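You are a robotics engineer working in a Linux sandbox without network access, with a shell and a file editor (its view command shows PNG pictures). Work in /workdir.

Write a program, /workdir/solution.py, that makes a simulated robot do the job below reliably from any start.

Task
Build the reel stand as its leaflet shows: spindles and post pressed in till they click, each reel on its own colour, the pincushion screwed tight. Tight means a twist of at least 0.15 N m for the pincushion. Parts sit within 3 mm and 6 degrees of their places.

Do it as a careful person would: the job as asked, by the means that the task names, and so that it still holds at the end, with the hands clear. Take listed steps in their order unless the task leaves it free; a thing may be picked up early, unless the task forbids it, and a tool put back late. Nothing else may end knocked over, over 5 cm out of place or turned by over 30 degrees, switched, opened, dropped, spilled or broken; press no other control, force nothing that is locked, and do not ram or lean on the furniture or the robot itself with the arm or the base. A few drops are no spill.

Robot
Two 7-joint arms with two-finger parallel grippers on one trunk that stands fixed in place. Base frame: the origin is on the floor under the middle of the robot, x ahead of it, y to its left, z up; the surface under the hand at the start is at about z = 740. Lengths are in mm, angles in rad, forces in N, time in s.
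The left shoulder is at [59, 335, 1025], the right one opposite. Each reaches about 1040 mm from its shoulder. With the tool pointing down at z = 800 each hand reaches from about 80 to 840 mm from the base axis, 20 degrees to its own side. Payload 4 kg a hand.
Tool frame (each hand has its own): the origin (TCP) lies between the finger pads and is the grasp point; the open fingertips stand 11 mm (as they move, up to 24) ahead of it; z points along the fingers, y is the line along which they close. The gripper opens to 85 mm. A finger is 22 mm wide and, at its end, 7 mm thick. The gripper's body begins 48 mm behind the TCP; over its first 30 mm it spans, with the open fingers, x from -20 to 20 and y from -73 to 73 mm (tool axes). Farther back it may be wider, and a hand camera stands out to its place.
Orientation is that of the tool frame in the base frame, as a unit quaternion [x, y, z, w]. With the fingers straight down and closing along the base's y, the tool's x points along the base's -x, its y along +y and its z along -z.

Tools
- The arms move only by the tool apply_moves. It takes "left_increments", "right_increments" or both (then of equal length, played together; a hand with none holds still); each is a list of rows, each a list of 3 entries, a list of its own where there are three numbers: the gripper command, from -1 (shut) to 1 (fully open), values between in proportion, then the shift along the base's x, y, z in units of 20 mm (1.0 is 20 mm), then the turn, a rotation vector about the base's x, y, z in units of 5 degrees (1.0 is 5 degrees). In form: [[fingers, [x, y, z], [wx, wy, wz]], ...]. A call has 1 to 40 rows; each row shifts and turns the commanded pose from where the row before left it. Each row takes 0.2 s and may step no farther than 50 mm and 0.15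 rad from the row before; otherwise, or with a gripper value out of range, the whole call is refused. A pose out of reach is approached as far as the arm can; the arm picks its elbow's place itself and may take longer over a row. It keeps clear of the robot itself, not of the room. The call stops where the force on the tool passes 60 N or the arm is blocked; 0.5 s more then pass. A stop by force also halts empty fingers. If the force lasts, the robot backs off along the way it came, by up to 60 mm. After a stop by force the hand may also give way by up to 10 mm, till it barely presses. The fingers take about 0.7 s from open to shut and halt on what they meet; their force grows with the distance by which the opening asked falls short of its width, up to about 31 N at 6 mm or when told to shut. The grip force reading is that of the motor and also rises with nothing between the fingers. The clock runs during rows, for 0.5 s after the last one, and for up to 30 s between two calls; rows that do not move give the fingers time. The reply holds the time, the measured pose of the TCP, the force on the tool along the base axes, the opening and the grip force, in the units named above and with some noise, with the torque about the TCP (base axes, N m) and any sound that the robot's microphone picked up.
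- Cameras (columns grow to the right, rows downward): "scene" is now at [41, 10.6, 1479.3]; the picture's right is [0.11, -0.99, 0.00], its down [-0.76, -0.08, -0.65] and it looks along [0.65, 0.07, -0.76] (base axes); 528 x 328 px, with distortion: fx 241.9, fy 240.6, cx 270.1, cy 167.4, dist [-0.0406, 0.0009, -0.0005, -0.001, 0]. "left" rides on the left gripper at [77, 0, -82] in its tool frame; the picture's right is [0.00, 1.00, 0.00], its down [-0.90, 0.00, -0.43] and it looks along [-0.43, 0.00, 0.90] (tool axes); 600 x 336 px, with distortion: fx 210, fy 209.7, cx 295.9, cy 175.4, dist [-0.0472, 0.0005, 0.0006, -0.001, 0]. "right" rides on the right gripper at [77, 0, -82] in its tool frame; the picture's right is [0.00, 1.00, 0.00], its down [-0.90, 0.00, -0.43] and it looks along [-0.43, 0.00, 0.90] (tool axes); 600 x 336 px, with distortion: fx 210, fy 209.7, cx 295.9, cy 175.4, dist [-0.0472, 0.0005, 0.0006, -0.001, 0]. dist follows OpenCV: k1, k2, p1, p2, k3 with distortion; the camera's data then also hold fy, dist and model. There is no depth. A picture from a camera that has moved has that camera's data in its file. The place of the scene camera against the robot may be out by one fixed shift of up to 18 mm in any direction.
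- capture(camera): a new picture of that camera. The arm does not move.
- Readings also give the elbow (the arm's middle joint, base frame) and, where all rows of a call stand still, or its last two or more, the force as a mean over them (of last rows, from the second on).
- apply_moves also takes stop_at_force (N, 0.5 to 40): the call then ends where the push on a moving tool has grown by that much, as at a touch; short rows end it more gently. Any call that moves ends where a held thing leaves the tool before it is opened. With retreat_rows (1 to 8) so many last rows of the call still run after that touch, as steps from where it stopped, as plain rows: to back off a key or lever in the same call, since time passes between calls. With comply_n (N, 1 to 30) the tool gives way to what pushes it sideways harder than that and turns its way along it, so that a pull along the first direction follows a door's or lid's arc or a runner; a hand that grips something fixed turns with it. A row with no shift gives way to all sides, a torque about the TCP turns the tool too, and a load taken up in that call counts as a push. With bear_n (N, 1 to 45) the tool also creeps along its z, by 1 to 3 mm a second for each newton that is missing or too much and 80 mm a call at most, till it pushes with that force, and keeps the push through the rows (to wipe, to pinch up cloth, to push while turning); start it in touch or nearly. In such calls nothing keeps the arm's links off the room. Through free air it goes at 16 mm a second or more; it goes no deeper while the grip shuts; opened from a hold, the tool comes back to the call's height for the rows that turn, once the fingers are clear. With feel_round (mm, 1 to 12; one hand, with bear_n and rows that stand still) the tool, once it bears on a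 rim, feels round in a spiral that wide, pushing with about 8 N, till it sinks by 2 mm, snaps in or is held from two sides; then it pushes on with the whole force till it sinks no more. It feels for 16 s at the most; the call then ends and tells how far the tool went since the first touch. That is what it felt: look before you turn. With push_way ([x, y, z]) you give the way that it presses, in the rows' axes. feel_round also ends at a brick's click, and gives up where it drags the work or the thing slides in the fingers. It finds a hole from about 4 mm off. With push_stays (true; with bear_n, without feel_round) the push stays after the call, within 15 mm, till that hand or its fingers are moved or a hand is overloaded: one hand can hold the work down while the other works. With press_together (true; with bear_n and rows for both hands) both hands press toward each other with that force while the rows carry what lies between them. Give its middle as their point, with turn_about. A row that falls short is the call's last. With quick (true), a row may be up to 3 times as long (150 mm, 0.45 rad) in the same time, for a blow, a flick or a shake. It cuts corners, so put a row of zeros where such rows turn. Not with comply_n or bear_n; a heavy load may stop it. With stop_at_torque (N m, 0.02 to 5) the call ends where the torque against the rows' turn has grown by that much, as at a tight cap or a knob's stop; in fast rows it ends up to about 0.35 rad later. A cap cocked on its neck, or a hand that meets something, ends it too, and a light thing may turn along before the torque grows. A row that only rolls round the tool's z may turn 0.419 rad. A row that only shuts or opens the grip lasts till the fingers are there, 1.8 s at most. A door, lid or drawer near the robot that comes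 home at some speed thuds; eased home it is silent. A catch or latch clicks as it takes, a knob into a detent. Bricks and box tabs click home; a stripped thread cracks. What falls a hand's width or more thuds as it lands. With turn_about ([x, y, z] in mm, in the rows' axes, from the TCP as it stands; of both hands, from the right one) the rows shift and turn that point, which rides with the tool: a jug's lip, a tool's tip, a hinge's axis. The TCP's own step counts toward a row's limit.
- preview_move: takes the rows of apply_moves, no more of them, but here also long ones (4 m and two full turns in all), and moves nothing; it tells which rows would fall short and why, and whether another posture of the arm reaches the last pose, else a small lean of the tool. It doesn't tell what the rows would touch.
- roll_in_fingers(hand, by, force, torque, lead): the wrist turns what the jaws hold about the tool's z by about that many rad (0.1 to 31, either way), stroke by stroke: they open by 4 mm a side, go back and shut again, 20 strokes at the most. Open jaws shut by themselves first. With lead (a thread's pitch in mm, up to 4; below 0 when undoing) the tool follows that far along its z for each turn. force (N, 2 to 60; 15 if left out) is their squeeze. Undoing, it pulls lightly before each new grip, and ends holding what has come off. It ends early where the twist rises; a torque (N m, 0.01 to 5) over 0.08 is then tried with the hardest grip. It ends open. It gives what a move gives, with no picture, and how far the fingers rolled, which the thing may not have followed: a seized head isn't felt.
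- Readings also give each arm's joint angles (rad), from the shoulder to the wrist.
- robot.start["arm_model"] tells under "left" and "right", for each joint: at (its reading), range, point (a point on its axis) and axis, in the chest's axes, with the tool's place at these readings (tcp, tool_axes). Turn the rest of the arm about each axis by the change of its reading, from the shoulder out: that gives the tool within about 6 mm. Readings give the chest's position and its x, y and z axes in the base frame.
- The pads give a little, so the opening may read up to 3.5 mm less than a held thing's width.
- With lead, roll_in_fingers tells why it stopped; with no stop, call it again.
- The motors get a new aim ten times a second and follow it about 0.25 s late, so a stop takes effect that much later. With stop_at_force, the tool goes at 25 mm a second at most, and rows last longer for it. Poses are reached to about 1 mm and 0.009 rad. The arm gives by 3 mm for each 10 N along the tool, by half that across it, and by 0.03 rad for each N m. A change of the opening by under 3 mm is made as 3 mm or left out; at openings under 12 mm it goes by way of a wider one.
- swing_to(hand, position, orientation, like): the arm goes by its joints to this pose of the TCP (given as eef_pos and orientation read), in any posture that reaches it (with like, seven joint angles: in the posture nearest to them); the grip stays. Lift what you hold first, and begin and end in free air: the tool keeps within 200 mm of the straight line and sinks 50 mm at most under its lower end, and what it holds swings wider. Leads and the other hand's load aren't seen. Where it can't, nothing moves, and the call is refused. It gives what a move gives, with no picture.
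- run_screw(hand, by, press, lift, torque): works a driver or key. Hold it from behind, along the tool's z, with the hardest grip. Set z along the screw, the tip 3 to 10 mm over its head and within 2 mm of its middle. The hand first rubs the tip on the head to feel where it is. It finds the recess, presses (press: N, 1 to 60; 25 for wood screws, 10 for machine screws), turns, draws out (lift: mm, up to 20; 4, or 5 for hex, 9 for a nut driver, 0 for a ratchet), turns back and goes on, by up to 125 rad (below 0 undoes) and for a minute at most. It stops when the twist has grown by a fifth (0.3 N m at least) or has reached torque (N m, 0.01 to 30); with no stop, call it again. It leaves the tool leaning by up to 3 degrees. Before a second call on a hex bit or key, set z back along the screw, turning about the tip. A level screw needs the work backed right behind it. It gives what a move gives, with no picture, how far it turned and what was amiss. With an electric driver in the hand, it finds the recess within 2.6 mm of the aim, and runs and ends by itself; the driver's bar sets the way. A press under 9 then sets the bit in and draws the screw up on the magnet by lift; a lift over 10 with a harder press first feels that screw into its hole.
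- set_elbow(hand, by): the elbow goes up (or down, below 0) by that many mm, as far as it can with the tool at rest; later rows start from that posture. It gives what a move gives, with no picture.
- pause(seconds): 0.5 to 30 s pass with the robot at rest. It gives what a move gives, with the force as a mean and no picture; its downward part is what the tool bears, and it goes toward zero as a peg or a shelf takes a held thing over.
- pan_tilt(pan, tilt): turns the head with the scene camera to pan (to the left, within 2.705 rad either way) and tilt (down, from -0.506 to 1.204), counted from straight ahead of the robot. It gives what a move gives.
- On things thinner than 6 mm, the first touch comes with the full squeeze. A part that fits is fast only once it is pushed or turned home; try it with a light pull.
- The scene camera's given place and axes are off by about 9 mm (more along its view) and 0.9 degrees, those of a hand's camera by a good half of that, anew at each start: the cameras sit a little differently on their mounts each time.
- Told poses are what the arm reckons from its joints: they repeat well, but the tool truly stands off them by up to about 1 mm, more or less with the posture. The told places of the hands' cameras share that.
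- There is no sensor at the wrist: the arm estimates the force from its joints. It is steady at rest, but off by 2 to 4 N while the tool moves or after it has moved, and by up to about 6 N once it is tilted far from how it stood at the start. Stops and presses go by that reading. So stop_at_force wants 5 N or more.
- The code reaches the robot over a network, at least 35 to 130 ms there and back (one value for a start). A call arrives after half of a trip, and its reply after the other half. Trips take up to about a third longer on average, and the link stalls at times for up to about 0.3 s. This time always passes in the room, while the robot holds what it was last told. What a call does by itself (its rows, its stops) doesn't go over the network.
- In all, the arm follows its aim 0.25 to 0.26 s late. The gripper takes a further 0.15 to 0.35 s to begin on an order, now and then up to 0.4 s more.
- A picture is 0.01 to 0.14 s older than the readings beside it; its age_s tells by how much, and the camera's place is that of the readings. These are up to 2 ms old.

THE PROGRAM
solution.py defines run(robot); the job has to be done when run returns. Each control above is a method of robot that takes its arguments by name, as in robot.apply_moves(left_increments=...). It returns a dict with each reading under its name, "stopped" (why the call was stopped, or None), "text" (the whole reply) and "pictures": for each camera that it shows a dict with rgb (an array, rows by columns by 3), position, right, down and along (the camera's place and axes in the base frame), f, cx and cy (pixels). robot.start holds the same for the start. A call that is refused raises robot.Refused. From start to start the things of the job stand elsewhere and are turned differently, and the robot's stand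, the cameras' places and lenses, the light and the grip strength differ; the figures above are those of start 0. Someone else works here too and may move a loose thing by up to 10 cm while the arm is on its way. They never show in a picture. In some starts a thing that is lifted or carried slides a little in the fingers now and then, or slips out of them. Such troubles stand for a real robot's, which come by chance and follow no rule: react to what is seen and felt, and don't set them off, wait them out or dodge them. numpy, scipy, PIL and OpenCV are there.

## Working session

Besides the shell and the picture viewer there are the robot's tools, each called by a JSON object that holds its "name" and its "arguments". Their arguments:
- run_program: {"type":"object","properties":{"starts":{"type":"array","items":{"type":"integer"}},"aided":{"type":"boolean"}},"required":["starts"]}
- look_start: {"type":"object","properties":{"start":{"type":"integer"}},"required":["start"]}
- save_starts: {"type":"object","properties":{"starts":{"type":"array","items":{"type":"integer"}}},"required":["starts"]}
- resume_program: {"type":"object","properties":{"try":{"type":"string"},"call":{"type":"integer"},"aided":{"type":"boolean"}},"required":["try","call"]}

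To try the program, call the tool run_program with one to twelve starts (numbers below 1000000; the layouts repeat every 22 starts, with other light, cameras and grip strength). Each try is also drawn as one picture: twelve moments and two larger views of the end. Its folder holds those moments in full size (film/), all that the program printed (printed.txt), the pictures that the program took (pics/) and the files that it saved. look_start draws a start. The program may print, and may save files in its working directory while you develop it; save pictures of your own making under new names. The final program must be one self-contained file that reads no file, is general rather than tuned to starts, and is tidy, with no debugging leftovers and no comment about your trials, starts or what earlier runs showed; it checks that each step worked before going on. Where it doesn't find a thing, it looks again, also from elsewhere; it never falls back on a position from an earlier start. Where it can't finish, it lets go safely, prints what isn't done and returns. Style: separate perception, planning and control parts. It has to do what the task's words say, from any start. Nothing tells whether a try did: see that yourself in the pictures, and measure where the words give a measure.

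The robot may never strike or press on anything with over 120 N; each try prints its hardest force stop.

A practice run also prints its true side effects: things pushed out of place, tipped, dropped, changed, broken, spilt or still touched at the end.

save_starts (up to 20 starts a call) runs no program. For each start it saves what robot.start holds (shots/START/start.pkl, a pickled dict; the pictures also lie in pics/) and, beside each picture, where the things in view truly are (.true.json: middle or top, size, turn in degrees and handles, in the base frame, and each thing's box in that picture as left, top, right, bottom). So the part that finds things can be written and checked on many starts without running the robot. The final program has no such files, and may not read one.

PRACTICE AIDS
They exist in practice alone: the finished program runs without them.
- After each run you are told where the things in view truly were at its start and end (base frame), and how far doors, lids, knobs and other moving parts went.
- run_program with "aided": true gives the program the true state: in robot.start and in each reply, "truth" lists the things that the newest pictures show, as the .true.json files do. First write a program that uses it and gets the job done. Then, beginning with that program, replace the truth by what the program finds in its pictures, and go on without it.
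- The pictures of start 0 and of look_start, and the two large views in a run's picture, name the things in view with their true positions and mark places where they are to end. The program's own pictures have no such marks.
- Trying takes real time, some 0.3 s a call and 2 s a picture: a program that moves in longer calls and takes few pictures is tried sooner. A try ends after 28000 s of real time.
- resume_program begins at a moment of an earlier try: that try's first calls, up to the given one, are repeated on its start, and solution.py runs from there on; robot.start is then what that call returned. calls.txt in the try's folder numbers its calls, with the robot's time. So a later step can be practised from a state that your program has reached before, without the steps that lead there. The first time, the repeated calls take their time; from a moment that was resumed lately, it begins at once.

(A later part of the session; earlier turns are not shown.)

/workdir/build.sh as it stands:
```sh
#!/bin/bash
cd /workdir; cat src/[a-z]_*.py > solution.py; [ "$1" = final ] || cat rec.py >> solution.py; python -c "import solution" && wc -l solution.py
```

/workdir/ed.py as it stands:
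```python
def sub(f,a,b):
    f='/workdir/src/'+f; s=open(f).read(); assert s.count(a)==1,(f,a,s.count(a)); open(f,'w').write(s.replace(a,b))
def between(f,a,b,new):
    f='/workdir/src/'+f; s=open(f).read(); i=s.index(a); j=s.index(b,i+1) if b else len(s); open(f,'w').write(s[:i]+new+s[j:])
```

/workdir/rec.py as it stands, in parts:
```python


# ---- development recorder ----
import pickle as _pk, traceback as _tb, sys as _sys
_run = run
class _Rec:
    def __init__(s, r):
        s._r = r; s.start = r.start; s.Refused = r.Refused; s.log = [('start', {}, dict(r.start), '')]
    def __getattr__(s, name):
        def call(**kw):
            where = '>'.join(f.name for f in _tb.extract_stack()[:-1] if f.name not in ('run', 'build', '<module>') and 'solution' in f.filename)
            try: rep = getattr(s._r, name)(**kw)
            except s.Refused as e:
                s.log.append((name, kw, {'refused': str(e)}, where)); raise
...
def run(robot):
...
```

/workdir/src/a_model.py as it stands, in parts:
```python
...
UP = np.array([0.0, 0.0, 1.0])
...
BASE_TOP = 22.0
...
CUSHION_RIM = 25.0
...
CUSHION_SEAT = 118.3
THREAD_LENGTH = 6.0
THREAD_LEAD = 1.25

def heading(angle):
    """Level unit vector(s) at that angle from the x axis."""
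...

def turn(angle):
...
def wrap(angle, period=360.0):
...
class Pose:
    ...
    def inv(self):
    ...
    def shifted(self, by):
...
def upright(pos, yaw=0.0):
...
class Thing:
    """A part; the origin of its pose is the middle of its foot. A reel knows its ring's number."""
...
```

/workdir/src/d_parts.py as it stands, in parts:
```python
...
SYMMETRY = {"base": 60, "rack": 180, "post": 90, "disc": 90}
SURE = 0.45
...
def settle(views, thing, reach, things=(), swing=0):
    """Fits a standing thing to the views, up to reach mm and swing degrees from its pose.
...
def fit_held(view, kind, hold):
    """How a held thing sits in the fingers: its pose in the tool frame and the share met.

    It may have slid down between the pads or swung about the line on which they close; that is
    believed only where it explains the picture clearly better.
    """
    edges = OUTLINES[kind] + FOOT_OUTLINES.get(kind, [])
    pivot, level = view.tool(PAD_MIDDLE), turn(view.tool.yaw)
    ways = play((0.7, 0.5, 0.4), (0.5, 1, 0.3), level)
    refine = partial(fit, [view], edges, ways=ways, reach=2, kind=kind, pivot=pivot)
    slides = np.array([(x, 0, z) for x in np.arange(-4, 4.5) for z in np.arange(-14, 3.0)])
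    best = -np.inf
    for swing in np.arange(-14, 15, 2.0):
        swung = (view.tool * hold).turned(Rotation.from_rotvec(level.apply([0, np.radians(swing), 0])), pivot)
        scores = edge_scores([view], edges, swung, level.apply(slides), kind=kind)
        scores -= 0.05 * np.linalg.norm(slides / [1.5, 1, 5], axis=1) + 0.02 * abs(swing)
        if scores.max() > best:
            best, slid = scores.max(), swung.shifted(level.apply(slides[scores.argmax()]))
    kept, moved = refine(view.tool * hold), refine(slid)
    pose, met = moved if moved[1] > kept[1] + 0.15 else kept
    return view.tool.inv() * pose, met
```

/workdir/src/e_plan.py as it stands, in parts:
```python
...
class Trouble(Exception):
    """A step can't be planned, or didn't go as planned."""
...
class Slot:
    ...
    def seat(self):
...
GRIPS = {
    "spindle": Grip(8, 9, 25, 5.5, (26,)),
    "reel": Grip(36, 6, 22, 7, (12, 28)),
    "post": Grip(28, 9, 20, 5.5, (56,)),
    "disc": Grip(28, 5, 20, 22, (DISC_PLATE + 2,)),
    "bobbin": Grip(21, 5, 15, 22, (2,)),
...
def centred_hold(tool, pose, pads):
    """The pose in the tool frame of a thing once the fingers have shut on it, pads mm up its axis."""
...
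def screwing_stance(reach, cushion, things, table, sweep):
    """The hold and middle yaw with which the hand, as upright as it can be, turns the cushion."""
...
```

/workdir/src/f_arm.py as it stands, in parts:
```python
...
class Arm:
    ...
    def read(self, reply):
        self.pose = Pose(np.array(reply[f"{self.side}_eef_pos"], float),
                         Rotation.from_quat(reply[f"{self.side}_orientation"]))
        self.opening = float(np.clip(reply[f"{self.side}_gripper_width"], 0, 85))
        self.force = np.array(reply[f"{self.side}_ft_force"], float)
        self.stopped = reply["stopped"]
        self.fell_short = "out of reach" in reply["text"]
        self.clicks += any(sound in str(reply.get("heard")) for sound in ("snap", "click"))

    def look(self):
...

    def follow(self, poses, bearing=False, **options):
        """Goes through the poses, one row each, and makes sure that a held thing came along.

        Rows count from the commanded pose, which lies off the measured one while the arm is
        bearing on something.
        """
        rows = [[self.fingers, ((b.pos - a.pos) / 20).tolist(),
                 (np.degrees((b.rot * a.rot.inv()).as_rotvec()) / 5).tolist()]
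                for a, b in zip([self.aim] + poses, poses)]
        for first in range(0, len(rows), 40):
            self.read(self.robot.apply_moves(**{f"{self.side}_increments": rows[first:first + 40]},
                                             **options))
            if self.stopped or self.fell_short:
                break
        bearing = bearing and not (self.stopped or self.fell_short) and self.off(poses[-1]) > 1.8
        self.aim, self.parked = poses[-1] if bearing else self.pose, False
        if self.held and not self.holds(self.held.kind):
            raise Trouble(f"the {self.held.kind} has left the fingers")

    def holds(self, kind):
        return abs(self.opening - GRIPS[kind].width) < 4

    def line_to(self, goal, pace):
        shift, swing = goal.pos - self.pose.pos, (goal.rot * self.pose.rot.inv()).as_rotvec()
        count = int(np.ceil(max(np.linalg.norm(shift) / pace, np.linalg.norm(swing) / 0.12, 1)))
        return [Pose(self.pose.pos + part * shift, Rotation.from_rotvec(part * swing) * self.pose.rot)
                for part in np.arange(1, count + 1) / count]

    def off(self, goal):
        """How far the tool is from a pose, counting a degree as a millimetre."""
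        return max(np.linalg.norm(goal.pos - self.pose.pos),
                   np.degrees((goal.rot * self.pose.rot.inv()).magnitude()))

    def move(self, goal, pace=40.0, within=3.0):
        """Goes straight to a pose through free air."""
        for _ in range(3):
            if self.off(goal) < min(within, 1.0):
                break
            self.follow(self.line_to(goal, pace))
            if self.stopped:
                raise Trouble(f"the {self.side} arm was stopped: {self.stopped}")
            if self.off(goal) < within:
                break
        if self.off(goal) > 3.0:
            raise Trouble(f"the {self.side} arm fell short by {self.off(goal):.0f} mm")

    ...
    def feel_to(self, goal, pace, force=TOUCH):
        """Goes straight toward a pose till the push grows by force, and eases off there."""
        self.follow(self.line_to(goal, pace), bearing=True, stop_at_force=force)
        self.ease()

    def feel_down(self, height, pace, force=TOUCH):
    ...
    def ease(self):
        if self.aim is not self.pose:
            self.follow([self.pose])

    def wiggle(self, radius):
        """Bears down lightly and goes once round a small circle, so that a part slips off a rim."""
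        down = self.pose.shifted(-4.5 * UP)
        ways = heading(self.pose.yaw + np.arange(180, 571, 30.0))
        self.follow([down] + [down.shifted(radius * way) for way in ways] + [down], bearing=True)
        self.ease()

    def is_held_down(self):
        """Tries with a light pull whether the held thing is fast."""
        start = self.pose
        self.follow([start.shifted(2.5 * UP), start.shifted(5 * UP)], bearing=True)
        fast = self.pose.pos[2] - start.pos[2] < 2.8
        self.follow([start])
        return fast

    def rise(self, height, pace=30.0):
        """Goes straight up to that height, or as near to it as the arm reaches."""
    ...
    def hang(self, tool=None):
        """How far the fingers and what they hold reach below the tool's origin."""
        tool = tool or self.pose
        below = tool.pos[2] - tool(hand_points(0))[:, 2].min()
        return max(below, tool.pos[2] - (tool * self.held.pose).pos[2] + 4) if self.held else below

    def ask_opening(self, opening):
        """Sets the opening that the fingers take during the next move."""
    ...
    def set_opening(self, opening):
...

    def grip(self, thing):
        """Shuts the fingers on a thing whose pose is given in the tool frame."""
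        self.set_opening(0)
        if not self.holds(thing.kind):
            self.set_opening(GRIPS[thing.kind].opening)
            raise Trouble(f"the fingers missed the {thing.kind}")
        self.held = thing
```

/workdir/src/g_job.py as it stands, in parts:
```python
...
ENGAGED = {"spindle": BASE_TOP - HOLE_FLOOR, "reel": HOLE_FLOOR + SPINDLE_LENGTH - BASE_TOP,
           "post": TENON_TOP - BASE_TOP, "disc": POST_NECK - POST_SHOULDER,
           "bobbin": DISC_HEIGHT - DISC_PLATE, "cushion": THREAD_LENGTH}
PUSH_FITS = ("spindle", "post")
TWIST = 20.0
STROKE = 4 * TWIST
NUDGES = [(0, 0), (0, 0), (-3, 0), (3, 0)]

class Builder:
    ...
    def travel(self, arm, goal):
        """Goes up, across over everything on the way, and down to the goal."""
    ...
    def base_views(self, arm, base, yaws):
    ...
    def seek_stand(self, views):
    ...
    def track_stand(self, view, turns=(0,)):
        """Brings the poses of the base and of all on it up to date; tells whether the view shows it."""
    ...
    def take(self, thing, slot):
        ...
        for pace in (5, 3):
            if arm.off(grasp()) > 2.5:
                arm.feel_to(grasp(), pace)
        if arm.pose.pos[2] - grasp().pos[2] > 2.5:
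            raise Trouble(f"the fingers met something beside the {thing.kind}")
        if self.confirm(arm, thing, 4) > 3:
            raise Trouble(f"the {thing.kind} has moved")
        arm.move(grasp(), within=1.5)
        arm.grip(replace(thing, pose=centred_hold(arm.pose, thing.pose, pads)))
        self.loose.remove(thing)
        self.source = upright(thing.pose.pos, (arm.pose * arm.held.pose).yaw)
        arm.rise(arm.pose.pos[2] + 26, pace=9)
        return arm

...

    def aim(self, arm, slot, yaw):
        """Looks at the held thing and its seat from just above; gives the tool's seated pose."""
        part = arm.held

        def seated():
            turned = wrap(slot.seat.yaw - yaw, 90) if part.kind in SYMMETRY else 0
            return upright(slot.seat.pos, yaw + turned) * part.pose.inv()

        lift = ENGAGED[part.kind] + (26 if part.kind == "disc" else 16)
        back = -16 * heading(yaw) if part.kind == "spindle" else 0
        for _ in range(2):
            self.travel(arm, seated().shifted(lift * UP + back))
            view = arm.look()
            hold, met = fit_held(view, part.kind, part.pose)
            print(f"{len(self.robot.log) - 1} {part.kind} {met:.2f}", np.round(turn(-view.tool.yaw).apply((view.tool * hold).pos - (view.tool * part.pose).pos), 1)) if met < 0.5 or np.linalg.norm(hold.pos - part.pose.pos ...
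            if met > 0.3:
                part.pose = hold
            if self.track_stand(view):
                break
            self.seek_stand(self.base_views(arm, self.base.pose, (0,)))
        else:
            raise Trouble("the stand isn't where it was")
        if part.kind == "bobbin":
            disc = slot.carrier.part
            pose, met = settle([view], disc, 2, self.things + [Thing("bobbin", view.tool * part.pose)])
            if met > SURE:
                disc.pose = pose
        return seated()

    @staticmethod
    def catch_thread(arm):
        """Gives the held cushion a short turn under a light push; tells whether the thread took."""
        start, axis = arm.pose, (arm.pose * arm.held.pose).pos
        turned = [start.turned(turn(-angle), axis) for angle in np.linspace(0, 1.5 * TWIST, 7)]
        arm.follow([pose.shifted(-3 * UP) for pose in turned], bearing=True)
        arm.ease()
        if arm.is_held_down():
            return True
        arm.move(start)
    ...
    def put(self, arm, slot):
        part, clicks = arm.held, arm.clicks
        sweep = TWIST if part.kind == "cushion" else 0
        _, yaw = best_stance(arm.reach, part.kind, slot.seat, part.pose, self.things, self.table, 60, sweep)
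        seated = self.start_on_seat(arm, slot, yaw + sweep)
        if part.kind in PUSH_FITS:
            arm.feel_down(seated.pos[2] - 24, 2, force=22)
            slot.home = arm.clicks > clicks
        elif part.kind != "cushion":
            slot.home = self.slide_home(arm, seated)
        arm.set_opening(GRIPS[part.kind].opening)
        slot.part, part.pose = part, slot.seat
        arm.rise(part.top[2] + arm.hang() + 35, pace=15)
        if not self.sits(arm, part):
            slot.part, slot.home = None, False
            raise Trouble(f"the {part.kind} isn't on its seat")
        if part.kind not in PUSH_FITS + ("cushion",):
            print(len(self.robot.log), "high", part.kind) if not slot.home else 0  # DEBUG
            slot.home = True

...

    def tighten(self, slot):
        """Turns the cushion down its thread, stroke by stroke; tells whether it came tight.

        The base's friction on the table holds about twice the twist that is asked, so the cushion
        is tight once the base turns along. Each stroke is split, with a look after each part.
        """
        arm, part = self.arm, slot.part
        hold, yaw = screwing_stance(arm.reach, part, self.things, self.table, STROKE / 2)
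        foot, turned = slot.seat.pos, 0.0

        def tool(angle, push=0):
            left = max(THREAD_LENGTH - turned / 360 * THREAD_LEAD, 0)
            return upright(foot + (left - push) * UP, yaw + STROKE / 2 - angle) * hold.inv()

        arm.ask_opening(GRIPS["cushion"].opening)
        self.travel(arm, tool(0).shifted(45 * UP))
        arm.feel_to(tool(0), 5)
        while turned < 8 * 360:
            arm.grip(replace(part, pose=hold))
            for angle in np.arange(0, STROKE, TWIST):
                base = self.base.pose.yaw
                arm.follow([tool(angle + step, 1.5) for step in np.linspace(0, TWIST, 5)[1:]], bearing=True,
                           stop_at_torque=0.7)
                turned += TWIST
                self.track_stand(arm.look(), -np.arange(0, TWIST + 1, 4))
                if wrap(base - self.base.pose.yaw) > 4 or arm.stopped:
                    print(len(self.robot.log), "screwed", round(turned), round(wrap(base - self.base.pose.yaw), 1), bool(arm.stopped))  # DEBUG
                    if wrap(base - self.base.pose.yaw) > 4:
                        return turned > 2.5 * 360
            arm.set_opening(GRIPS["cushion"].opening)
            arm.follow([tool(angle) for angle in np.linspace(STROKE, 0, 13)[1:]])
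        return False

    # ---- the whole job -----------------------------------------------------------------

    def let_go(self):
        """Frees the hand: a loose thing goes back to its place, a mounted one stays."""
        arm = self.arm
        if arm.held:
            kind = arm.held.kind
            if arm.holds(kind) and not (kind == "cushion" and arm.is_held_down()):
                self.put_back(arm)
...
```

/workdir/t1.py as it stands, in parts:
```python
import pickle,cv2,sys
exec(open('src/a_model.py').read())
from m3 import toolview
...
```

View /workdir/v/a.png

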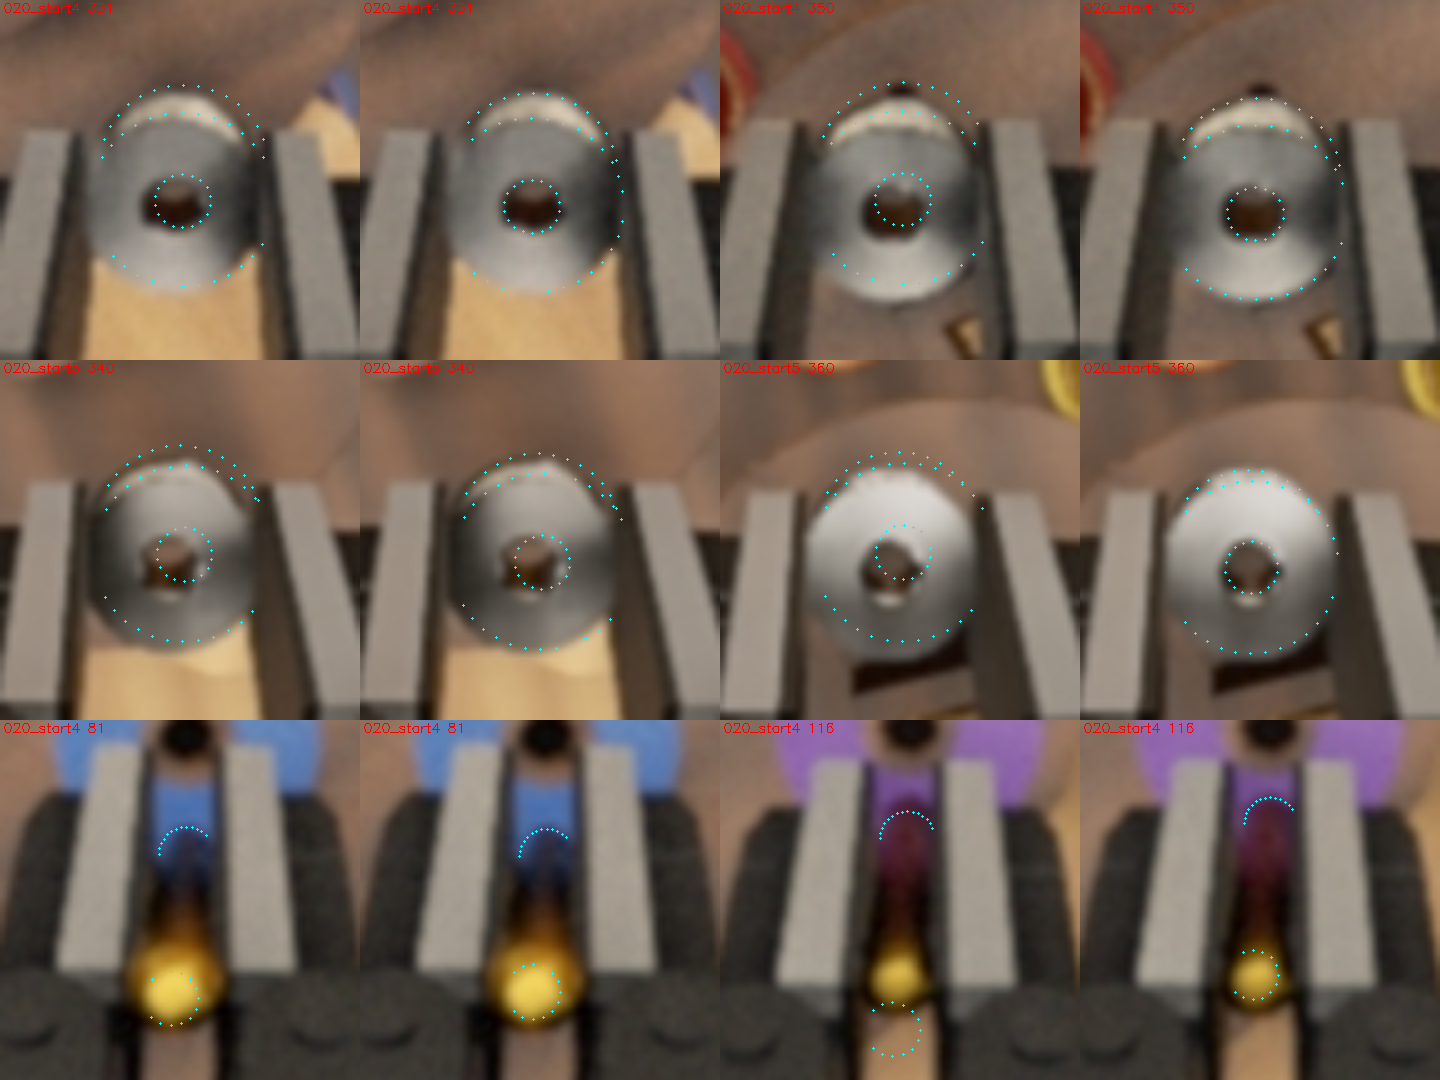

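```bash
cd /workdir && cat > /tmp/e.py <<'E'
from ed import *
f='f_arm.py'
sub(f,'''        self.force = np.array(reply[f"{self.side}_ft_force"], float)
''','''        self.twist = reply[f"{self.side}_torque"][2]
''')
between(f,'    def follow(self','    def holds(self','''    def follow(self, *poses, pace=40.0, bearing=False, **options):
        """Goes through the poses, pace mm a row at most, and makes sure that a held thing came along.

        Rows count from the commanded pose, which lies off the measured one while the arm is
        bearing on something.
        """
        rows = []
        for start, goal in zip((self.aim,) + poses, poses):
            shift, swing = goal.pos - start.pos, np.degrees((goal.rot * start.rot.inv()).as_rotvec())
            count = int(np.ceil(max(np.linalg.norm(shift) / pace, np.linalg.norm(swing) / 7, 1)))
            rows += [[self.fingers, (shift / count / 20).tolist(), (swing / count / 5).tolist()]] * count
        for first in range(0, len(rows), 40):
            self.read(self.robot.apply_moves(**{f"{self.side}_increments": rows[first:first + 40]},
                                             **options))
            if self.stopped or self.fell_short:
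                break
        bearing = bearing and not (self.stopped or self.fell_short) and self.off(poses[-1]) > 1.8
        self.aim, self.parked = poses[-1] if bearing else self.pose, False
        if self.held and not self.holds(self.held.kind):
            raise Trouble(f"the {self.held.kind} has left the fingers")

''')
between(f,'    def line_to(self','    def off(self','')
sub(f,'self.follow(self.line_to(goal, pace))','self.follow(goal, pace=pace)')
sub(f,'self.follow(self.line_to(goal, pace), bearing=True, stop_at_force=force)','self.follow(goal, pace=pace, bearing=True, stop_at_force=force)')
sub(f,'''            self.follow([self.pose])

    def wiggle''','''            self.follow(self.pose)

    def wiggle''')
sub(f,'self.follow([down] + [down.shifted(radius * way) for way in ways] + [down], bearing=True)','self.follow(down, *(down.shifted(radius * way) for way in ways), down, bearing=True)')
sub(f,'self.follow([start.shifted(2.5 * UP), start.shifted(5 * UP)], bearing=True)','self.follow(start.shifted(5 * UP), pace=3, bearing=True)')
sub(f,'self.follow([start])','self.follow(start)')
sub(f,'self.follow([self.pose])','self.follow(self.pose)')
sub(f,'''    def grip(self, thing):
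        """Shuts the fingers on a thing whose pose is given in the tool frame."""
        self.set_opening(0)
        if not self.holds(thing.kind):
            self.set_opening(GRIPS[thing.kind].opening)
            raise Trouble(f"the fingers missed the {thing.kind}")
        self.held = thing
''','''    def grip(self, thing, pads):
        """Shuts the fingers on a thing, pads mm up its axis."""
        self.set_opening(0)
        if not self.holds(thing.kind):
            self.set_opening(GRIPS[thing.kind].opening)
            raise Trouble(f"the fingers missed the {thing.kind}")
        self.held = replace(thing, pose=centred_hold(self.pose, thing.pose, pads))
''')
sub(f,'(tool * self.held.pose).pos[2] + 4)','(tool * self.held.pose).pos[2] + 8)')
f='g_job.py'
sub(f,'arm.grip(replace(thing, pose=centred_hold(arm.pose, thing.pose, pads)))','arm.grip(thing, pads)')
sub(f,'''TWIST = 20.0
STROKE = 4 * TWIST
''','''STROKE = 84.0
TIGHT = 0.27
''')
between(f,'    def aim(self','    @staticmethod\n    def slide_home','''    def gauge(self, arm):
        """Touches the base's top with the held spindle's foot, to learn how far it has slid."""
        level = self.base.pose.pos[2] + BASE_TOP - 0.5
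        arm.feel_down(arm.pose.pos[2] - (arm.pose * arm.held.pose).pos[2] + level - 12, 1.5)
        foot = arm.pose * arm.held.pose
        print(len(self.robot.log), "gauged", round(level - foot.pos[2], 1))  # DEBUG
        arm.held.pose = arm.pose.inv() * foot.shifted((level - foot.pos[2]) * UP)

    def aim(self, arm, slot, yaw, in_doubt):
        """Looks at the held thing and its seat from just above; gives the tool's seated pose."""
        part = arm.held

        def seated():
            turned = wrap(slot.seat.yaw - yaw, 90) if part.kind in SYMMETRY else 0
            return upright(slot.seat.pos, yaw + turned) * part.pose.inv()

        lift = ENGAGED[part.kind] + (30 if part.kind == "disc" else 20)
        back = -16 * heading(yaw) if part.kind == "spindle" else 0
        ungauged = part.kind == "spindle"
        for _ in range(3):
            self.travel(arm, seated().shifted(lift * UP + back))
            view = arm.look()
            hold, met = fit_held(view, part.kind, part.pose)
            slid = np.linalg.norm(hold.pos - part.pose.pos) > 2.5
            print(f"{len(self.robot.log) - 1} {part.kind} {met:.2f}", np.round(turn(-view.tool.yaw).apply((view.tool * hold).pos - (view.tool * part.pose).pos), 1)) if met < 0.5 or slid else 0  # DEBUG
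            if not self.track_stand(view):
                self.seek_stand(self.base_views(arm, self.base.pose, (0,)))
            elif ungauged and (slid or in_doubt):
                self.gauge(arm)
                ungauged = False
            else:
                break
        else:
            raise Trouble("the stand isn't where it was")
        if met > 0.3:
            part.pose = hold
        if part.kind == "bobbin":
            disc = slot.carrier.part
            pose, met = settle([view], disc, 2, self.things + [Thing("bobbin", view.tool * part.pose)])
            if met > SURE:
                disc.pose = pose
        return seated()

    @staticmethod
    def catch_thread(arm):
        """Gives the held cushion a short turn under a light push; tells whether the thread took."""
        start, axis = arm.pose, (arm.pose * arm.held.pose).pos
        arm.follow(*(start.turned(turn(-angle), axis).shifted(-3 * UP) for angle in range(0, 31, 5)),
                   bearing=True)
        arm.ease()
        if arm.is_held_down():
            return True
        arm.move(start)
        return False

    def start_on_seat(self, arm, slot, yaw):
        """Brings the held thing onto its peg or into its hole; gives the tool's seated pose."""
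        depth = ENGAGED[slot.kind]
        for attempt, nudge in enumerate(NUDGES):
            seated = self.aim(arm, slot, yaw, attempt == 1).shifted(turn(yaw).apply([*nudge, 0]))
            arm.move(seated.shifted((depth + (20 if slot.kind == "disc" else 10)) * UP), pace=10, within=1.5)
            for radius in (0, 1.5, 2.5):
                if radius:
                    print(f"{len(self.robot.log)} wiggle {slot.kind} {radius} at {arm.pose.pos[2] - seated.pos[2] - depth:.1f}") if radius > 2 else 0  # DEBUG
                    arm.wiggle(radius)
                arm.feel_to(seated.shifted((depth - 12) * UP), 1.5)
                sunk = seated.pos[2] + depth - arm.pose.pos[2]
                if self.catch_thread(arm) if slot.kind == "cushion" else sunk > 7:
                    return seated
            arm.rise(seated.pos[2] + depth + 12, pace=10)
        raise Trouble(f"the {slot.kind} doesn't go onto its seat")

''')
sub(f,'sweep = TWIST if part.kind','sweep = 15 if part.kind')
between(f,'    def tighten(self','    # ---- the whole job','''    def tighten(self, slot):
        """Turns the cushion down its thread, stroke by stroke; tells whether it came tight.

        The twist is read after each step of a stroke and set against what the arm read at that
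        step of the earlier strokes, the first of which is made with open fingers.
        """
        arm, part = self.arm, slot.part
        hold, yaw = screwing_stance(arm.reach, part, self.things, self.table, STROKE / 2)
        tools = [upright(slot.seat.pos, yaw + STROKE * way) * hold.inv() for way in np.linspace(0.5, -0.5, 13)]
        arm.ask_opening(GRIPS["cushion"].opening)
        self.travel(arm, tools[0].shifted(50 * UP))
        arm.feel_to(tools[0].shifted(THREAD_LENGTH * UP), 5)
        strokes, twists = [], []
        for left in np.arange(THREAD_LENGTH, -3, -THREAD_LEAD * STROKE / 360).clip(0):
            readings = []
            for step, tool in enumerate(tools[1:]):
                arm.follow(tool.shifted((left - 1.5) * UP), bearing=True)
                readings.append(arm.twist)
                twists.append(arm.twist - np.median(strokes, 0)[step] if strokes else 0)
                if np.mean(twists[-3:]) > TIGHT:
                    print(len(self.robot.log), "tight", len(twists) * 7, np.round(twists[-8:], 2), np.round(np.max(np.convolve(twists[:-15], np.ones(3) / 3)), 2))  # DEBUG
                    return True
            strokes.append(readings)
            arm.set_opening(GRIPS["cushion"].opening)
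            arm.follow(*(tool.shifted(left * UP) for tool in tools[-2::-1]))
            arm.grip(part, CUSHION_RIM / 2)
        return False

''')
sub('a_model.py','THREAD_LENGTH = 6.0\nTHREAD_LEAD = 1.25','THREAD_LENGTH = 6.0\nTHREAD_LEAD = 1.0')
sub('d_parts.py','for z in np.arange(-14, 3.0)])','for z in np.arange(-20, 3.0)])')
sub('d_parts.py','np.linalg.norm(slides / [1.5, 1, 5], axis=1)','np.linalg.norm(slides / [1.2, 1, 7], axis=1)')
E
PYTHONPATH=. python /tmp/e.py && sed -i 's/np.linalg.norm(swing) \/ 7, 1)/np.linalg.norm(swing) \/ 8, 1)/' src/f_arm.py && ./build.sh && python lg.py 020_start4 386 404 | cut -c1-150;  python lg.py 020_start5 397 414 | cut -c1-150
```

```text
1641 solution.py
386 t585 r 5  p724.2,-101.5,941.4 y39 F-2.2,-2.5,-0.2 w44.8   put>start_on_seat>aim>travel>move
387 t586 r 1  p724.2,-101.9,932.1 y39 F-0.2,-1.9,0.4 w44.8   put>start_on_seat>aim>travel>move
388 capture right put>start_on_seat>aim>look
389 t587 r 1  p723.2,-101.7,927.2 y40 F0.2,-1.3,1.2 w44.8   put>start_on_seat>move
390 t589 r 15 [6.0] p724.0,-103.1,917.9 y40 F-0.5,-0.5,1.6 w44.8 STOP  put>start_on_seat>feel_to
391 t591 r 7  p722.1,-99.3,918.1 y9 F2.5,-0.5,4.2 w44.8   put>start_on_seat>catch_thread
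392 t592 r 1  p722.1,-99.2,918.1 y9 F3.6,-1.4,2.0 w44.8   put>start_on_seat>catch_thread>ease
393 t592 r 2  p721.4,-99.3,918.1 y9 F4.5,-1.1,-3.1 w44.8   put>start_on_seat>catch_thread>is_held_down
394 t593 r 1  p722.1,-99.0,918.0 y9 F2.6,-2.3,1.5 w44.8   put>start_on_seat>catch_thread>is_held_down
395 t594 r 1  p721.0,-97.7,917.6 y9 F0.2,-1.1,1.4 w54.5   put>set_opening
396 t597 r 5  p721.5,-98.7,982.6 y9 F0.4,-0.8,1.2 w54.5   put>rise>move
397 capture right put>sits>look
398 t600 r 8  p726.2,-100.6,962.8 y60 F-1.2,-1.1,1.6 w54.5   tighten>travel>move
399 t600 r 1  p726.1,-100.3,960.7 y60 F0.2,-0.9,1.5 w54.5   tighten>travel>move
400 t603 r 9 [6.0] p726.2,-99.9,916.2 y59 F-1.1,-1.2,1.2 w54.5   tighten>feel_to
401 t605 r 1  p727.2,-101.1,917.0 y59 F0.1,-2.6,1.8 w43.6   tighten>grip>set_opening
402 t606 r 4 [0.7] p726.2,-100.4,917.0 y40 F1.7,-1.5,2.5 w43.6   tighten
403 capture right tighten>look
397 t598 r 9  p713.8,9.5,940.2 y48 F0.5,1.3,-0.3 w44.0   put>start_on_seat>aim>travel>move
398 t598 r 1  p714.1,8.7,933.0 y48 F0.1,0.5,0.0 w44.0   put>start_on_seat>aim>travel>move
399 capture right put>start_on_seat>aim>look
400 t600 r 1  p714.2,8.8,927.2 y48 F0.6,0.0,1.4 w44.0   put>start_on_seat>move
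401 t602 r 15 [6.0] p714.3,8.9,918.2 y48 F0.3,1.4,2.1 w44.0 STOP  put>start_on_seat>feel_to
402 t604 r 7  p712.4,12.0,917.8 y18 F-1.9,0.9,4.7 w44.0   put>start_on_seat>catch_thread
403 t605 r 1  p712.4,11.9,917.8 y18 F-0.3,1.7,1.5 w44.0   put>start_on_seat>catch_thread>ease
404 t606 r 2  p712.2,11.9,918.0 y18 F0.5,1.8,-6.2 w44.0   put>start_on_seat>catch_thread>is_held_down
405 t607 r 1  p712.3,12.0,917.9 y18 F-1.1,0.7,-2.3 w44.0   put>start_on_seat>catch_thread>is_held_down
406 t608 r 1  p711.9,12.8,917.8 y18 F-0.7,0.7,1.8 w54.0   put>set_opening
407 t610 r 5  p711.7,12.0,981.3 y18 F-0.3,1.6,-0.3 w54.0   put>rise>move
408 capture right put>sits>look
409 t612 r 8  p716.9,8.6,962.5 y68 F0.5,4.2,2.0 w54.0   tighten>travel>move
410 t613 r 1  p715.8,9.5,960.7 y68 F-0.1,2.5,0.6 w54.0   tighten>travel>move
411 t616 r 9 [6.0] p717.6,9.3,916.6 y68 F-0.4,3.0,-0.2 w54.0   tighten>feel_to
412 t618 r 1  p717.3,9.5,916.6 y68 F-0.7,2.4,-0.1 w44.4   tighten>grip>set_opening
413 t619 r 4 [0.7] p715.6,10.4,916.6 y48 F2.1,2.0,2.9 w44.4   tighten
```

```bash
cd /workdir && cat > /tmp/e.py <<'E'
from ed import *
sub('a_model.py','THREAD_LENGTH = 6.0\nTHREAD_LEAD = 1.0','THREAD_LENGTH = 7.5\nTHREAD_LEAD = 1.25')
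sub('g_job.py','slot.part, part.pose = part, slot.seat\n','slot.part, part.pose = part, slot.seat.shifted((part.kind == "cushion") * THREAD_LENGTH * UP)\n')
E
PYTHONPATH=. python /tmp/e.py && ./build.sh
```

```text
1641 solution.py
```

{"name": "run_program", "arguments": {"starts": [0,1,6,7,8,9], "aided": true}}

```text
start 0: the program ran to its end; ended at 1112 s after 888 calls; force stops 0; side effects: none; picture: runs/021_start0/film.png
truly, at the start (base frame, mm): reel stand base middle [714.0, 2.0, 758.0], turned -97.0 degrees; red cotton reel middle [730.0, 418.0, 763.0], turned 61.0 degrees; orange cotton reel middle [625.0, 213.0, 763.0], turned -164.0 degrees; yellow cotton reel middle [786.0, 221.0, 763.0], turned 83.0 degrees; green cotton reel middle [592.0, 404.0, 763.0], turned 150.0 degrees; blue cotton reel middle [544.0, 16.0, 763.0], turned -12.0 degrees; purple cotton reel middle [546.0, 228.0, 763.0], turned 125.0 degrees; bobbin disc middle [666.0, -214.0, 752.0], turned 122.0 degrees; bobbin middle [673.0, -348.0, 746.0], turned -139.0 degrees; bobbin middle [546.0, -139.0, 746.0], turned 64.0 degrees; bobbin middle [784.0, -243.0, 746.0], turned -34.0 degrees; bobbin middle [554.0, -372.0, 746.0], turned -103.0 degrees; spindle middle [578.0, 307.0, 783.0], turned -83.0 degrees; spindle middle [618.0, 312.0, 783.0], turned -83.0 degrees; spindle middle [658.0, 316.0, 783.0], turned -83.0 degrees; spindle middle [698.0, 321.0, 783.0], turned -83.0 degrees
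truly, at the end (base frame, mm): reel stand base middle [711.0, 10.0, 758.0], turned 156.0 degrees; red cotton reel middle [775.0, 57.0, 785.0], turned -81.0 degrees; orange cotton reel middle [783.0, -21.0, 785.0], turned 78.0 degrees; yellow cotton reel middle [721.0, -67.0, 785.0], turned -40.0 degrees; green cotton reel middle [649.0, -36.0, 785.0], turned 7.0 degrees; blue cotton reel middle [641.0, 41.0, 785.0], turned -118.0 degrees; purple cotton reel middle [703.0, 88.0, 785.0], turned 1.0 degrees; bobbin disc middle [712.0, 10.0, 869.0], turned -23.0 degrees; bobbin middle [677.0, 25.0, 871.0], turned 171.0 degrees; bobbin middle [697.0, -25.0, 871.0], turned -47.0 degrees; bobbin middle [727.0, 45.0, 871.0], turned -124.0 degrees; bobbin middle [746.0, -5.0, 871.0], turned -145.0 degrees; spindle middle [720.0, -68.0, 786.0], turned 152.0 degrees; spindle middle [648.0, -36.0, 786.0], turned 146.0 degrees; spindle middle [783.0, -21.0, 786.0], turned 153.0 degrees; spindle middle [640.0, 41.0, 786.0], turned 141.0 degrees
278 pressed on post True
883 tight 2695 [ 0.07 -0.01 -0.15 -0.02 -0.03  0.15  0.37  0.39] 0.26

start 1: the program ran to its end; ended at 661 s after 440 calls; force stops 0; side effects: none; picture: runs/021_start1/film.png
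truly, at the start (base frame, mm): reel stand base middle [700.0, 0.0, 758.0], turned -90.0 degrees; red cotton reel middle [659.0, 289.0, 763.0], turned 42.0 degrees; orange cotton reel middle [757.0, 171.0, 763.0], turned 98.0 degrees; yellow cotton reel middle [572.0, 290.0, 763.0], turned -67.0 degrees; green cotton reel middle [556.0, 76.0, 763.0], turned -171.0 degrees; blue cotton reel middle [727.0, 267.0, 763.0], turned -147.0 degrees; purple cotton reel middle [589.0, 212.0, 763.0], turned -155.0 degrees; bobbin disc middle [618.0, -287.0, 752.0], turned 83.0 degrees; bobbin middle [692.0, -382.0, 746.0], turned 41.0 degrees; bobbin middle [659.0, -168.0, 746.0], turned 75.0 degrees; bobbin middle [763.0, -205.0, 746.0], turned -56.0 degrees; bobbin middle [552.0, -134.0, 746.0], turned 122.0 degrees; spindle middle [595.0, 391.0, 783.0], turned -88.0 degrees; spindle middle [635.0, 392.0, 783.0], turned -88.0 degrees; spindle middle [675.0, 393.0, 783.0], turned -88.0 degrees; spindle middle [715.0, 394.0, 783.0], turned -88.0 degrees
truly, at the end (base frame, mm): reel stand base middle [700.0, -3.0, 758.0], turned -91.0 degrees; red cotton reel middle [634.0, 37.0, 785.0], turned 18.0 degrees; orange cotton reel middle [701.0, 76.0, 785.0], turned 89.0 degrees; yellow cotton reel middle [769.0, 35.0, 785.0], turned -86.0 degrees; green cotton reel middle [768.0, -43.0, 785.0], turned -170.0 degrees; blue cotton reel middle [700.0, -81.0, 785.0], turned -175.0 degrees; purple cotton reel middle [632.0, -41.0, 785.0], turned -174.0 degrees; bobbin disc middle [700.0, -2.0, 869.0], turned 89.0 degrees; bobbin middle [692.0, -382.0, 746.0], turned 41.0 degrees; bobbin middle [699.0, -40.0, 871.0], turned 127.0 degrees; bobbin middle [700.0, 36.0, 871.0],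 turned 2.0 degrees; bobbin middle [738.0, -3.0, 871.0], turned 117.0 degrees; spindle middle [767.0, -43.0, 786.0], turned -123.0 degrees; spindle middle [768.0, 35.0, 786.0], turned -117.0 degrees; spindle middle [699.0, -81.0, 786.0], turned -127.0 degrees; spindle middle [701.0, 75.0, 786.0], turned -115.0 degrees
328 bobbin 0.44 [-0.   0.6 -0.1]
347 bobbin 0.56 [-0.4  1.5 -3.1]
356 Looking again: no bobbin is in sight
373 Looking again: no bobbin is in sight
390 Looking again: no bobbin is in sight
404 Looking again: no bobbin is in sight
423 Looking again: no bobbin is in sight
Stopped: the bobbin couldn't be fitted. Not done: 1 x bobbin, 1 x cushion

start 6: the program ran to its end; ended at 974 s after 789 calls; force stops 0; side effects: none; picture: runs/021_start6/film.png
truly, at the start (base frame, mm): reel stand base middle [691.0, 108.0, 758.0], turned -13.0 degrees; red cotton reel middle [639.0, 367.0, 763.0], turned -62.0 degrees; orange cotton reel middle [542.0, 371.0, 763.0], turned -167.0 degrees; yellow cotton reel middle [795.0, 497.0, 763.0], turned -87.0 degrees; green cotton reel middle [640.0, 281.0, 763.0], turned -96.0 degrees; blue cotton reel middle [759.0, 304.0, 763.0], turned -61.0 degrees; purple cotton reel middle [762.0, 379.0, 763.0], turned -89.0 degrees; bobbin disc middle [609.0, -108.0, 752.0], turned -94.0 degrees; bobbin middle [618.0, -225.0, 746.0], turned 140.0 degrees; bobbin middle [814.0, -231.0, 746.0], turned -29.0 degrees; bobbin middle [554.0, -260.0, 746.0], turned 149.0 degrees; bobbin middle [805.0, -75.0, 746.0], turned -175.0 degrees; spindle middle [590.0, 442.0, 783.0], turned -92.0 degrees; spindle middle [630.0, 441.0, 783.0], turned -92.0 degrees; spindle middle [670.0, 440.0, 783.0], turned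 -92.0 degrees; spindle middle [710.0, 439.0, 783.0], turned -92.0 degrees
truly, at the end (base frame, mm): reel stand base middle [695.0, 112.0, 758.0], turned -17.0 degrees; red cotton reel middle [638.0, 59.0, 785.0], turned -98.0 degrees; orange cotton reel middle [620.0, 135.0, 785.0], turned 166.0 degrees; yellow cotton reel middle [678.0, 187.0, 785.0], turned -137.0 degrees; green cotton reel middle [752.0, 165.0, 785.0], turned -107.0 degrees; blue cotton reel middle [770.0, 89.0, 785.0], turned -83.0 degrees; purple cotton reel middle [712.0, 36.0, 785.0], turned -73.0 degrees; bobbin disc middle [695.0, 112.0, 869.0], turned -16.0 degrees; bobbin middle [706.0, 148.0, 871.0], turned -176.0 degrees; bobbin middle [659.0, 123.0, 871.0], turned -23.0 degrees; bobbin middle [731.0, 101.0, 871.0], turned 142.0 degrees; bobbin middle [684.0, 76.0, 871.0], turned -155.0 degrees; spindle middle [769.0, 89.0, 786.0], turned -126.0 degrees; spindle middle [752.0, 165.0, 786.0], turned -120.0 degrees; spindle middle [712.0, 36.0, 786.0], turned -131.0 degrees; spindle middle [677.0, 188.0, 786.0], turned -120.0 degrees
202 reel 0.87 [-0.2  0.3 -2.5]
373 cushion 0.98 [-0.7  0.2 -3.1]
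784 tight 2240 [-0.08  0.09 -0.02 -0.19  0.11  0.07  0.5   0.53] 0.22

start 7: the program ran to its end; ended at 1071 s after 831 calls; force stops 0; side effects: none; picture: runs/021_start7/film.png
truly, at the start (base frame, mm): reel stand base middle [704.0, -12.0, 758.0], turned -91.0 degrees; red cotton reel middle [646.0, 138.0, 763.0], turned -85.0 degrees; orange cotton reel middle [799.0, 275.0, 763.0], turned -157.0 degrees; yellow cotton reel middle [563.0, 125.0, 763.0], turned 89.0 degrees; green cotton reel middle [658.0, 281.0, 763.0], turned 21.0 degrees; blue cotton reel middle [626.0, 208.0, 763.0], turned 10.0 degrees; purple cotton reel middle [777.0, 179.0, 763.0], turned 37.0 degrees; bobbin disc middle [606.0, -230.0, 752.0], turned -114.0 degrees; bobbin middle [814.0, -370.0, 746.0], turned -97.0 degrees; bobbin middle [564.0, 43.0, 746.0], turned -126.0 degrees; bobbin middle [729.0, -309.0, 746.0], turned -153.0 degrees; bobbin middle [643.0, -391.0, 746.0], turned 46.0 degrees; spindle middle [572.0, 368.0, 783.0], turned -91.0 degrees; spindle middle [612.0, 368.0, 783.0], turned -91.0 degrees; spindle middle [652.0, 367.0, 783.0], turned -91.0 degrees; spindle middle [692.0, 367.0, 783.0], turned -91.0 degrees
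truly, at the end (base frame, mm): reel stand base middle [707.0, -6.0, 758.0], turned -169.0 degrees; red cotton reel middle [732.0, 68.0, 785.0], turned -173.0 degrees; orange cotton reel middle [783.0, 8.0, 785.0], turned 101.0 degrees; yellow cotton reel middle [758.0, -66.0, 785.0], turned 11.0 degrees; green cotton reel middle [681.0, -80.0, 785.0], turned -82.0 degrees; blue cotton reel middle [631.0, -20.0, 785.0], turned -97.0 degrees; purple cotton reel middle [657.0, 54.0, 785.0], turned -63.0 degrees; bobbin disc middle [707.0, -6.0, 869.0], turned -170.0 degrees; bobbin middle [700.0, 31.0, 871.0], turned -153.0 degrees; bobbin middle [713.0, -43.0, 871.0], turned 159.0 degrees; bobbin middle [670.0, -13.0, 871.0], turned 176.0 degrees; bobbin middle [744.0, 1.0, 871.0], turned 43.0 degrees; spindle middle [757.0, -65.0, 786.0], turned 147.0 degrees; spindle middle [681.0, -79.0, 786.0], turned 159.0 degrees; spindle middle [783.0, 8.0, 786.0], turned 165.0 degrees; spindle middle [630.0, -20.0, 786.0], turned 155.0 degrees
55 pressed on spindle False
61 pressed on spindle True
400 cushion 0.96 [-0.5 -0.  -2.7]
825 tight 2317 [-0.03 -0.09 -0.11 -0.02  0.1   0.21  0.45  0.61] 0.14

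start 8: the program ran to its end; ended at 149 s after 99 calls; force stops 0; side effects: rs base is still touched; rs spindle is still touched; picture: runs/021_start8/film.png
truly, at the start (base frame, mm): reel stand base middle [704.0, -10.0, 758.0], turned -83.0 degrees; red cotton reel middle [528.0, 105.0, 763.0], turned -54.0 degrees; orange cotton reel middle [593.0, 293.0, 763.0], turned -80.0 degrees; yellow cotton reel middle [719.0, 283.0, 763.0], turned -8.0 degrees; green cotton reel middle [728.0, 205.0, 763.0], turned -140.0 degrees; blue cotton reel middle [657.0, 244.0, 763.0], turned 23.0 degrees; purple cotton reel middle [802.0, 236.0, 763.0], turned 100.0 degrees; bobbin disc middle [611.0, -208.0, 752.0], turned -173.0 degrees; bobbin middle [725.0, -169.0, 746.0], turned -61.0 degrees; bobbin middle [762.0, -349.0, 746.0], turned 177.0 degrees; bobbin middle [605.0, -320.0, 746.0], turned -165.0 degrees; bobbin middle [680.0, -332.0, 746.0], turned 16.0 degrees; spindle middle [605.0, 356.0, 783.0], turned -90.0 degrees; spindle middle [645.0, 356.0, 783.0], turned -90.0 degrees; spindle middle [685.0, 356.0, 783.0], turned -90.0 degrees; spindle middle [725.0, 355.0, 783.0], turned -90.0 degrees
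truly, at the end (base frame, mm): reel stand base middle [472.0, 414.0, 934.0], turned -100.0 degrees; red cotton reel middle [528.0, 105.0, 763.0], turned -54.0 degrees; orange cotton reel middle [616.0, 292.0, 763.0], turned -80.0 degrees; yellow cotton reel middle [719.0, 283.0, 763.0], turned -8.0 degrees; green cotton reel middle [728.0, 205.0, 763.0], turned -140.0 degrees; blue cotton reel middle [657.0, 244.0, 763.0], turned 23.0 degrees; purple cotton reel middle [802.0, 236.0, 763.0], turned 100.0 degrees; bobbin disc middle [611.0, -208.0, 752.0], turned -173.0 degrees; bobbin middle [725.0, -169.0, 746.0], turned -61.0 degrees; bobbin middle [762.0, -349.0, 746.0], turned 177.0 degrees; bobbin middle [605.0, -320.0, 746.0], turned -165.0 degrees; bobbin middle [680.0, -332.0, 746.0], turned 16.0 degrees; spindle middle [517.0, 363.0, 980.0], turned -137.0 degrees; spindle middle [531.0, 440.0, 986.0], turned -137.0 degrees; spindle middle [688.0, 354.0, 784.0], turned -94.0 degrees; spindle middle [725.0, 356.0, 783.0], turned -90.0 degrees
65 wiggle spindle 2.5 at -4.7
90 Looking again: the stand isn't where it was
Stopped: the left arm was stopped: stopped in row 1 (left hand): the arm was blocked (hand on something outside); the commanded pose is now the measured one. Not done: 5 x spindle, 6 x reel, 1 x post, 1 x disc, 4 x bobbin, 1 x cushion
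While withdrawing: the left arm was stopped: stopped in row 1 (left hand): the arm was blocked (hand on something outside); the commanded pose is now the measured one

start 9: the program ran to its end; ended at 657 s after 427 calls; force stops 0; side effects: none; picture: runs/021_start9/film.png
truly, at the start (base frame, mm): reel stand base middle [694.0, 39.0, 758.0], turned 175.0 degrees; red cotton reel middle [610.0, 202.0, 763.0], turned -173.0 degrees; orange cotton reel middle [570.0, 411.0, 763.0], turned -29.0 degrees; yellow cotton reel middle [608.0, 268.0, 763.0], turned -124.0 degrees; green cotton reel middle [732.0, 434.0, 763.0], turned -151.0 degrees; blue cotton reel middle [660.0, 408.0, 763.0], turned -169.0 degrees; purple cotton reel middle [740.0, 241.0, 763.0], turned -19.0 degrees; bobbin disc middle [597.0, -234.0, 752.0], turned -165.0 degrees; bobbin middle [517.0, -18.0, 746.0], turned 59.0 degrees; bobbin middle [702.0, -286.0, 746.0], turned 104.0 degrees; bobbin middle [648.0, -134.0, 746.0], turned -100.0 degrees; bobbin middle [718.0, -351.0, 746.0], turned 80.0 degrees; spindle middle [604.0, 340.0, 783.0], turned -91.0 degrees; spindle middle [644.0, 339.0, 783.0], turned -91.0 degrees; spindle middle [684.0, 338.0, 783.0], turned -91.0 degrees; spindle middle [724.0, 337.0, 783.0], turned -91.0 degrees
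truly, at the end (base frame, mm): reel stand base middle [695.0, 38.0, 758.0], turned 174.0 degrees; red cotton reel middle [741.0, 101.0, 785.0], turned 172.0 degrees; orange cotton reel middle [773.0, 30.0, 785.0], turned -62.0 degrees; yellow cotton reel middle [728.0, -33.0, 785.0], turned -146.0 degrees; green cotton reel middle [649.0, -25.0, 785.0], turned 166.0 degrees; blue cotton reel middle [617.0, 45.0, 785.0], turned 175.0 degrees; purple cotton reel middle [663.0, 109.0, 785.0], turned -32.0 degrees; bobbin disc middle [695.0, 38.0, 869.0], turned 174.0 degrees; bobbin middle [517.0, -18.0, 746.0], turned 59.0 degrees; bobbin middle [699.0, 75.0, 871.0], turned 163.0 degrees; bobbin middle [733.0, 34.0, 871.0], turned -110.0 degrees; bobbin middle [691.0, 0.0, 871.0], turned 139.0 degrees; spindle middle [773.0, 30.0, 786.0], turned -115.0 degrees; spindle middle [741.0, 101.0, 786.0], turned -111.0 degrees; spindle middle [727.0, -33.0, 786.0], turned -121.0 degrees; spindle middle [663.0, 109.0, 786.0], turned -113.0 degrees
271 pressed on post True
345 Looking again: no bobbin is in sight
361 Looking again: no bobbin is in sight
379 Looking again: no bobbin is in sight
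393 Looking again: no bobbin is in sight
409 Looking again: no bobbin is in sight
Stopped: the bobbin couldn't be fitted. Not done: 1 x bobbin, 1 x cushion
```

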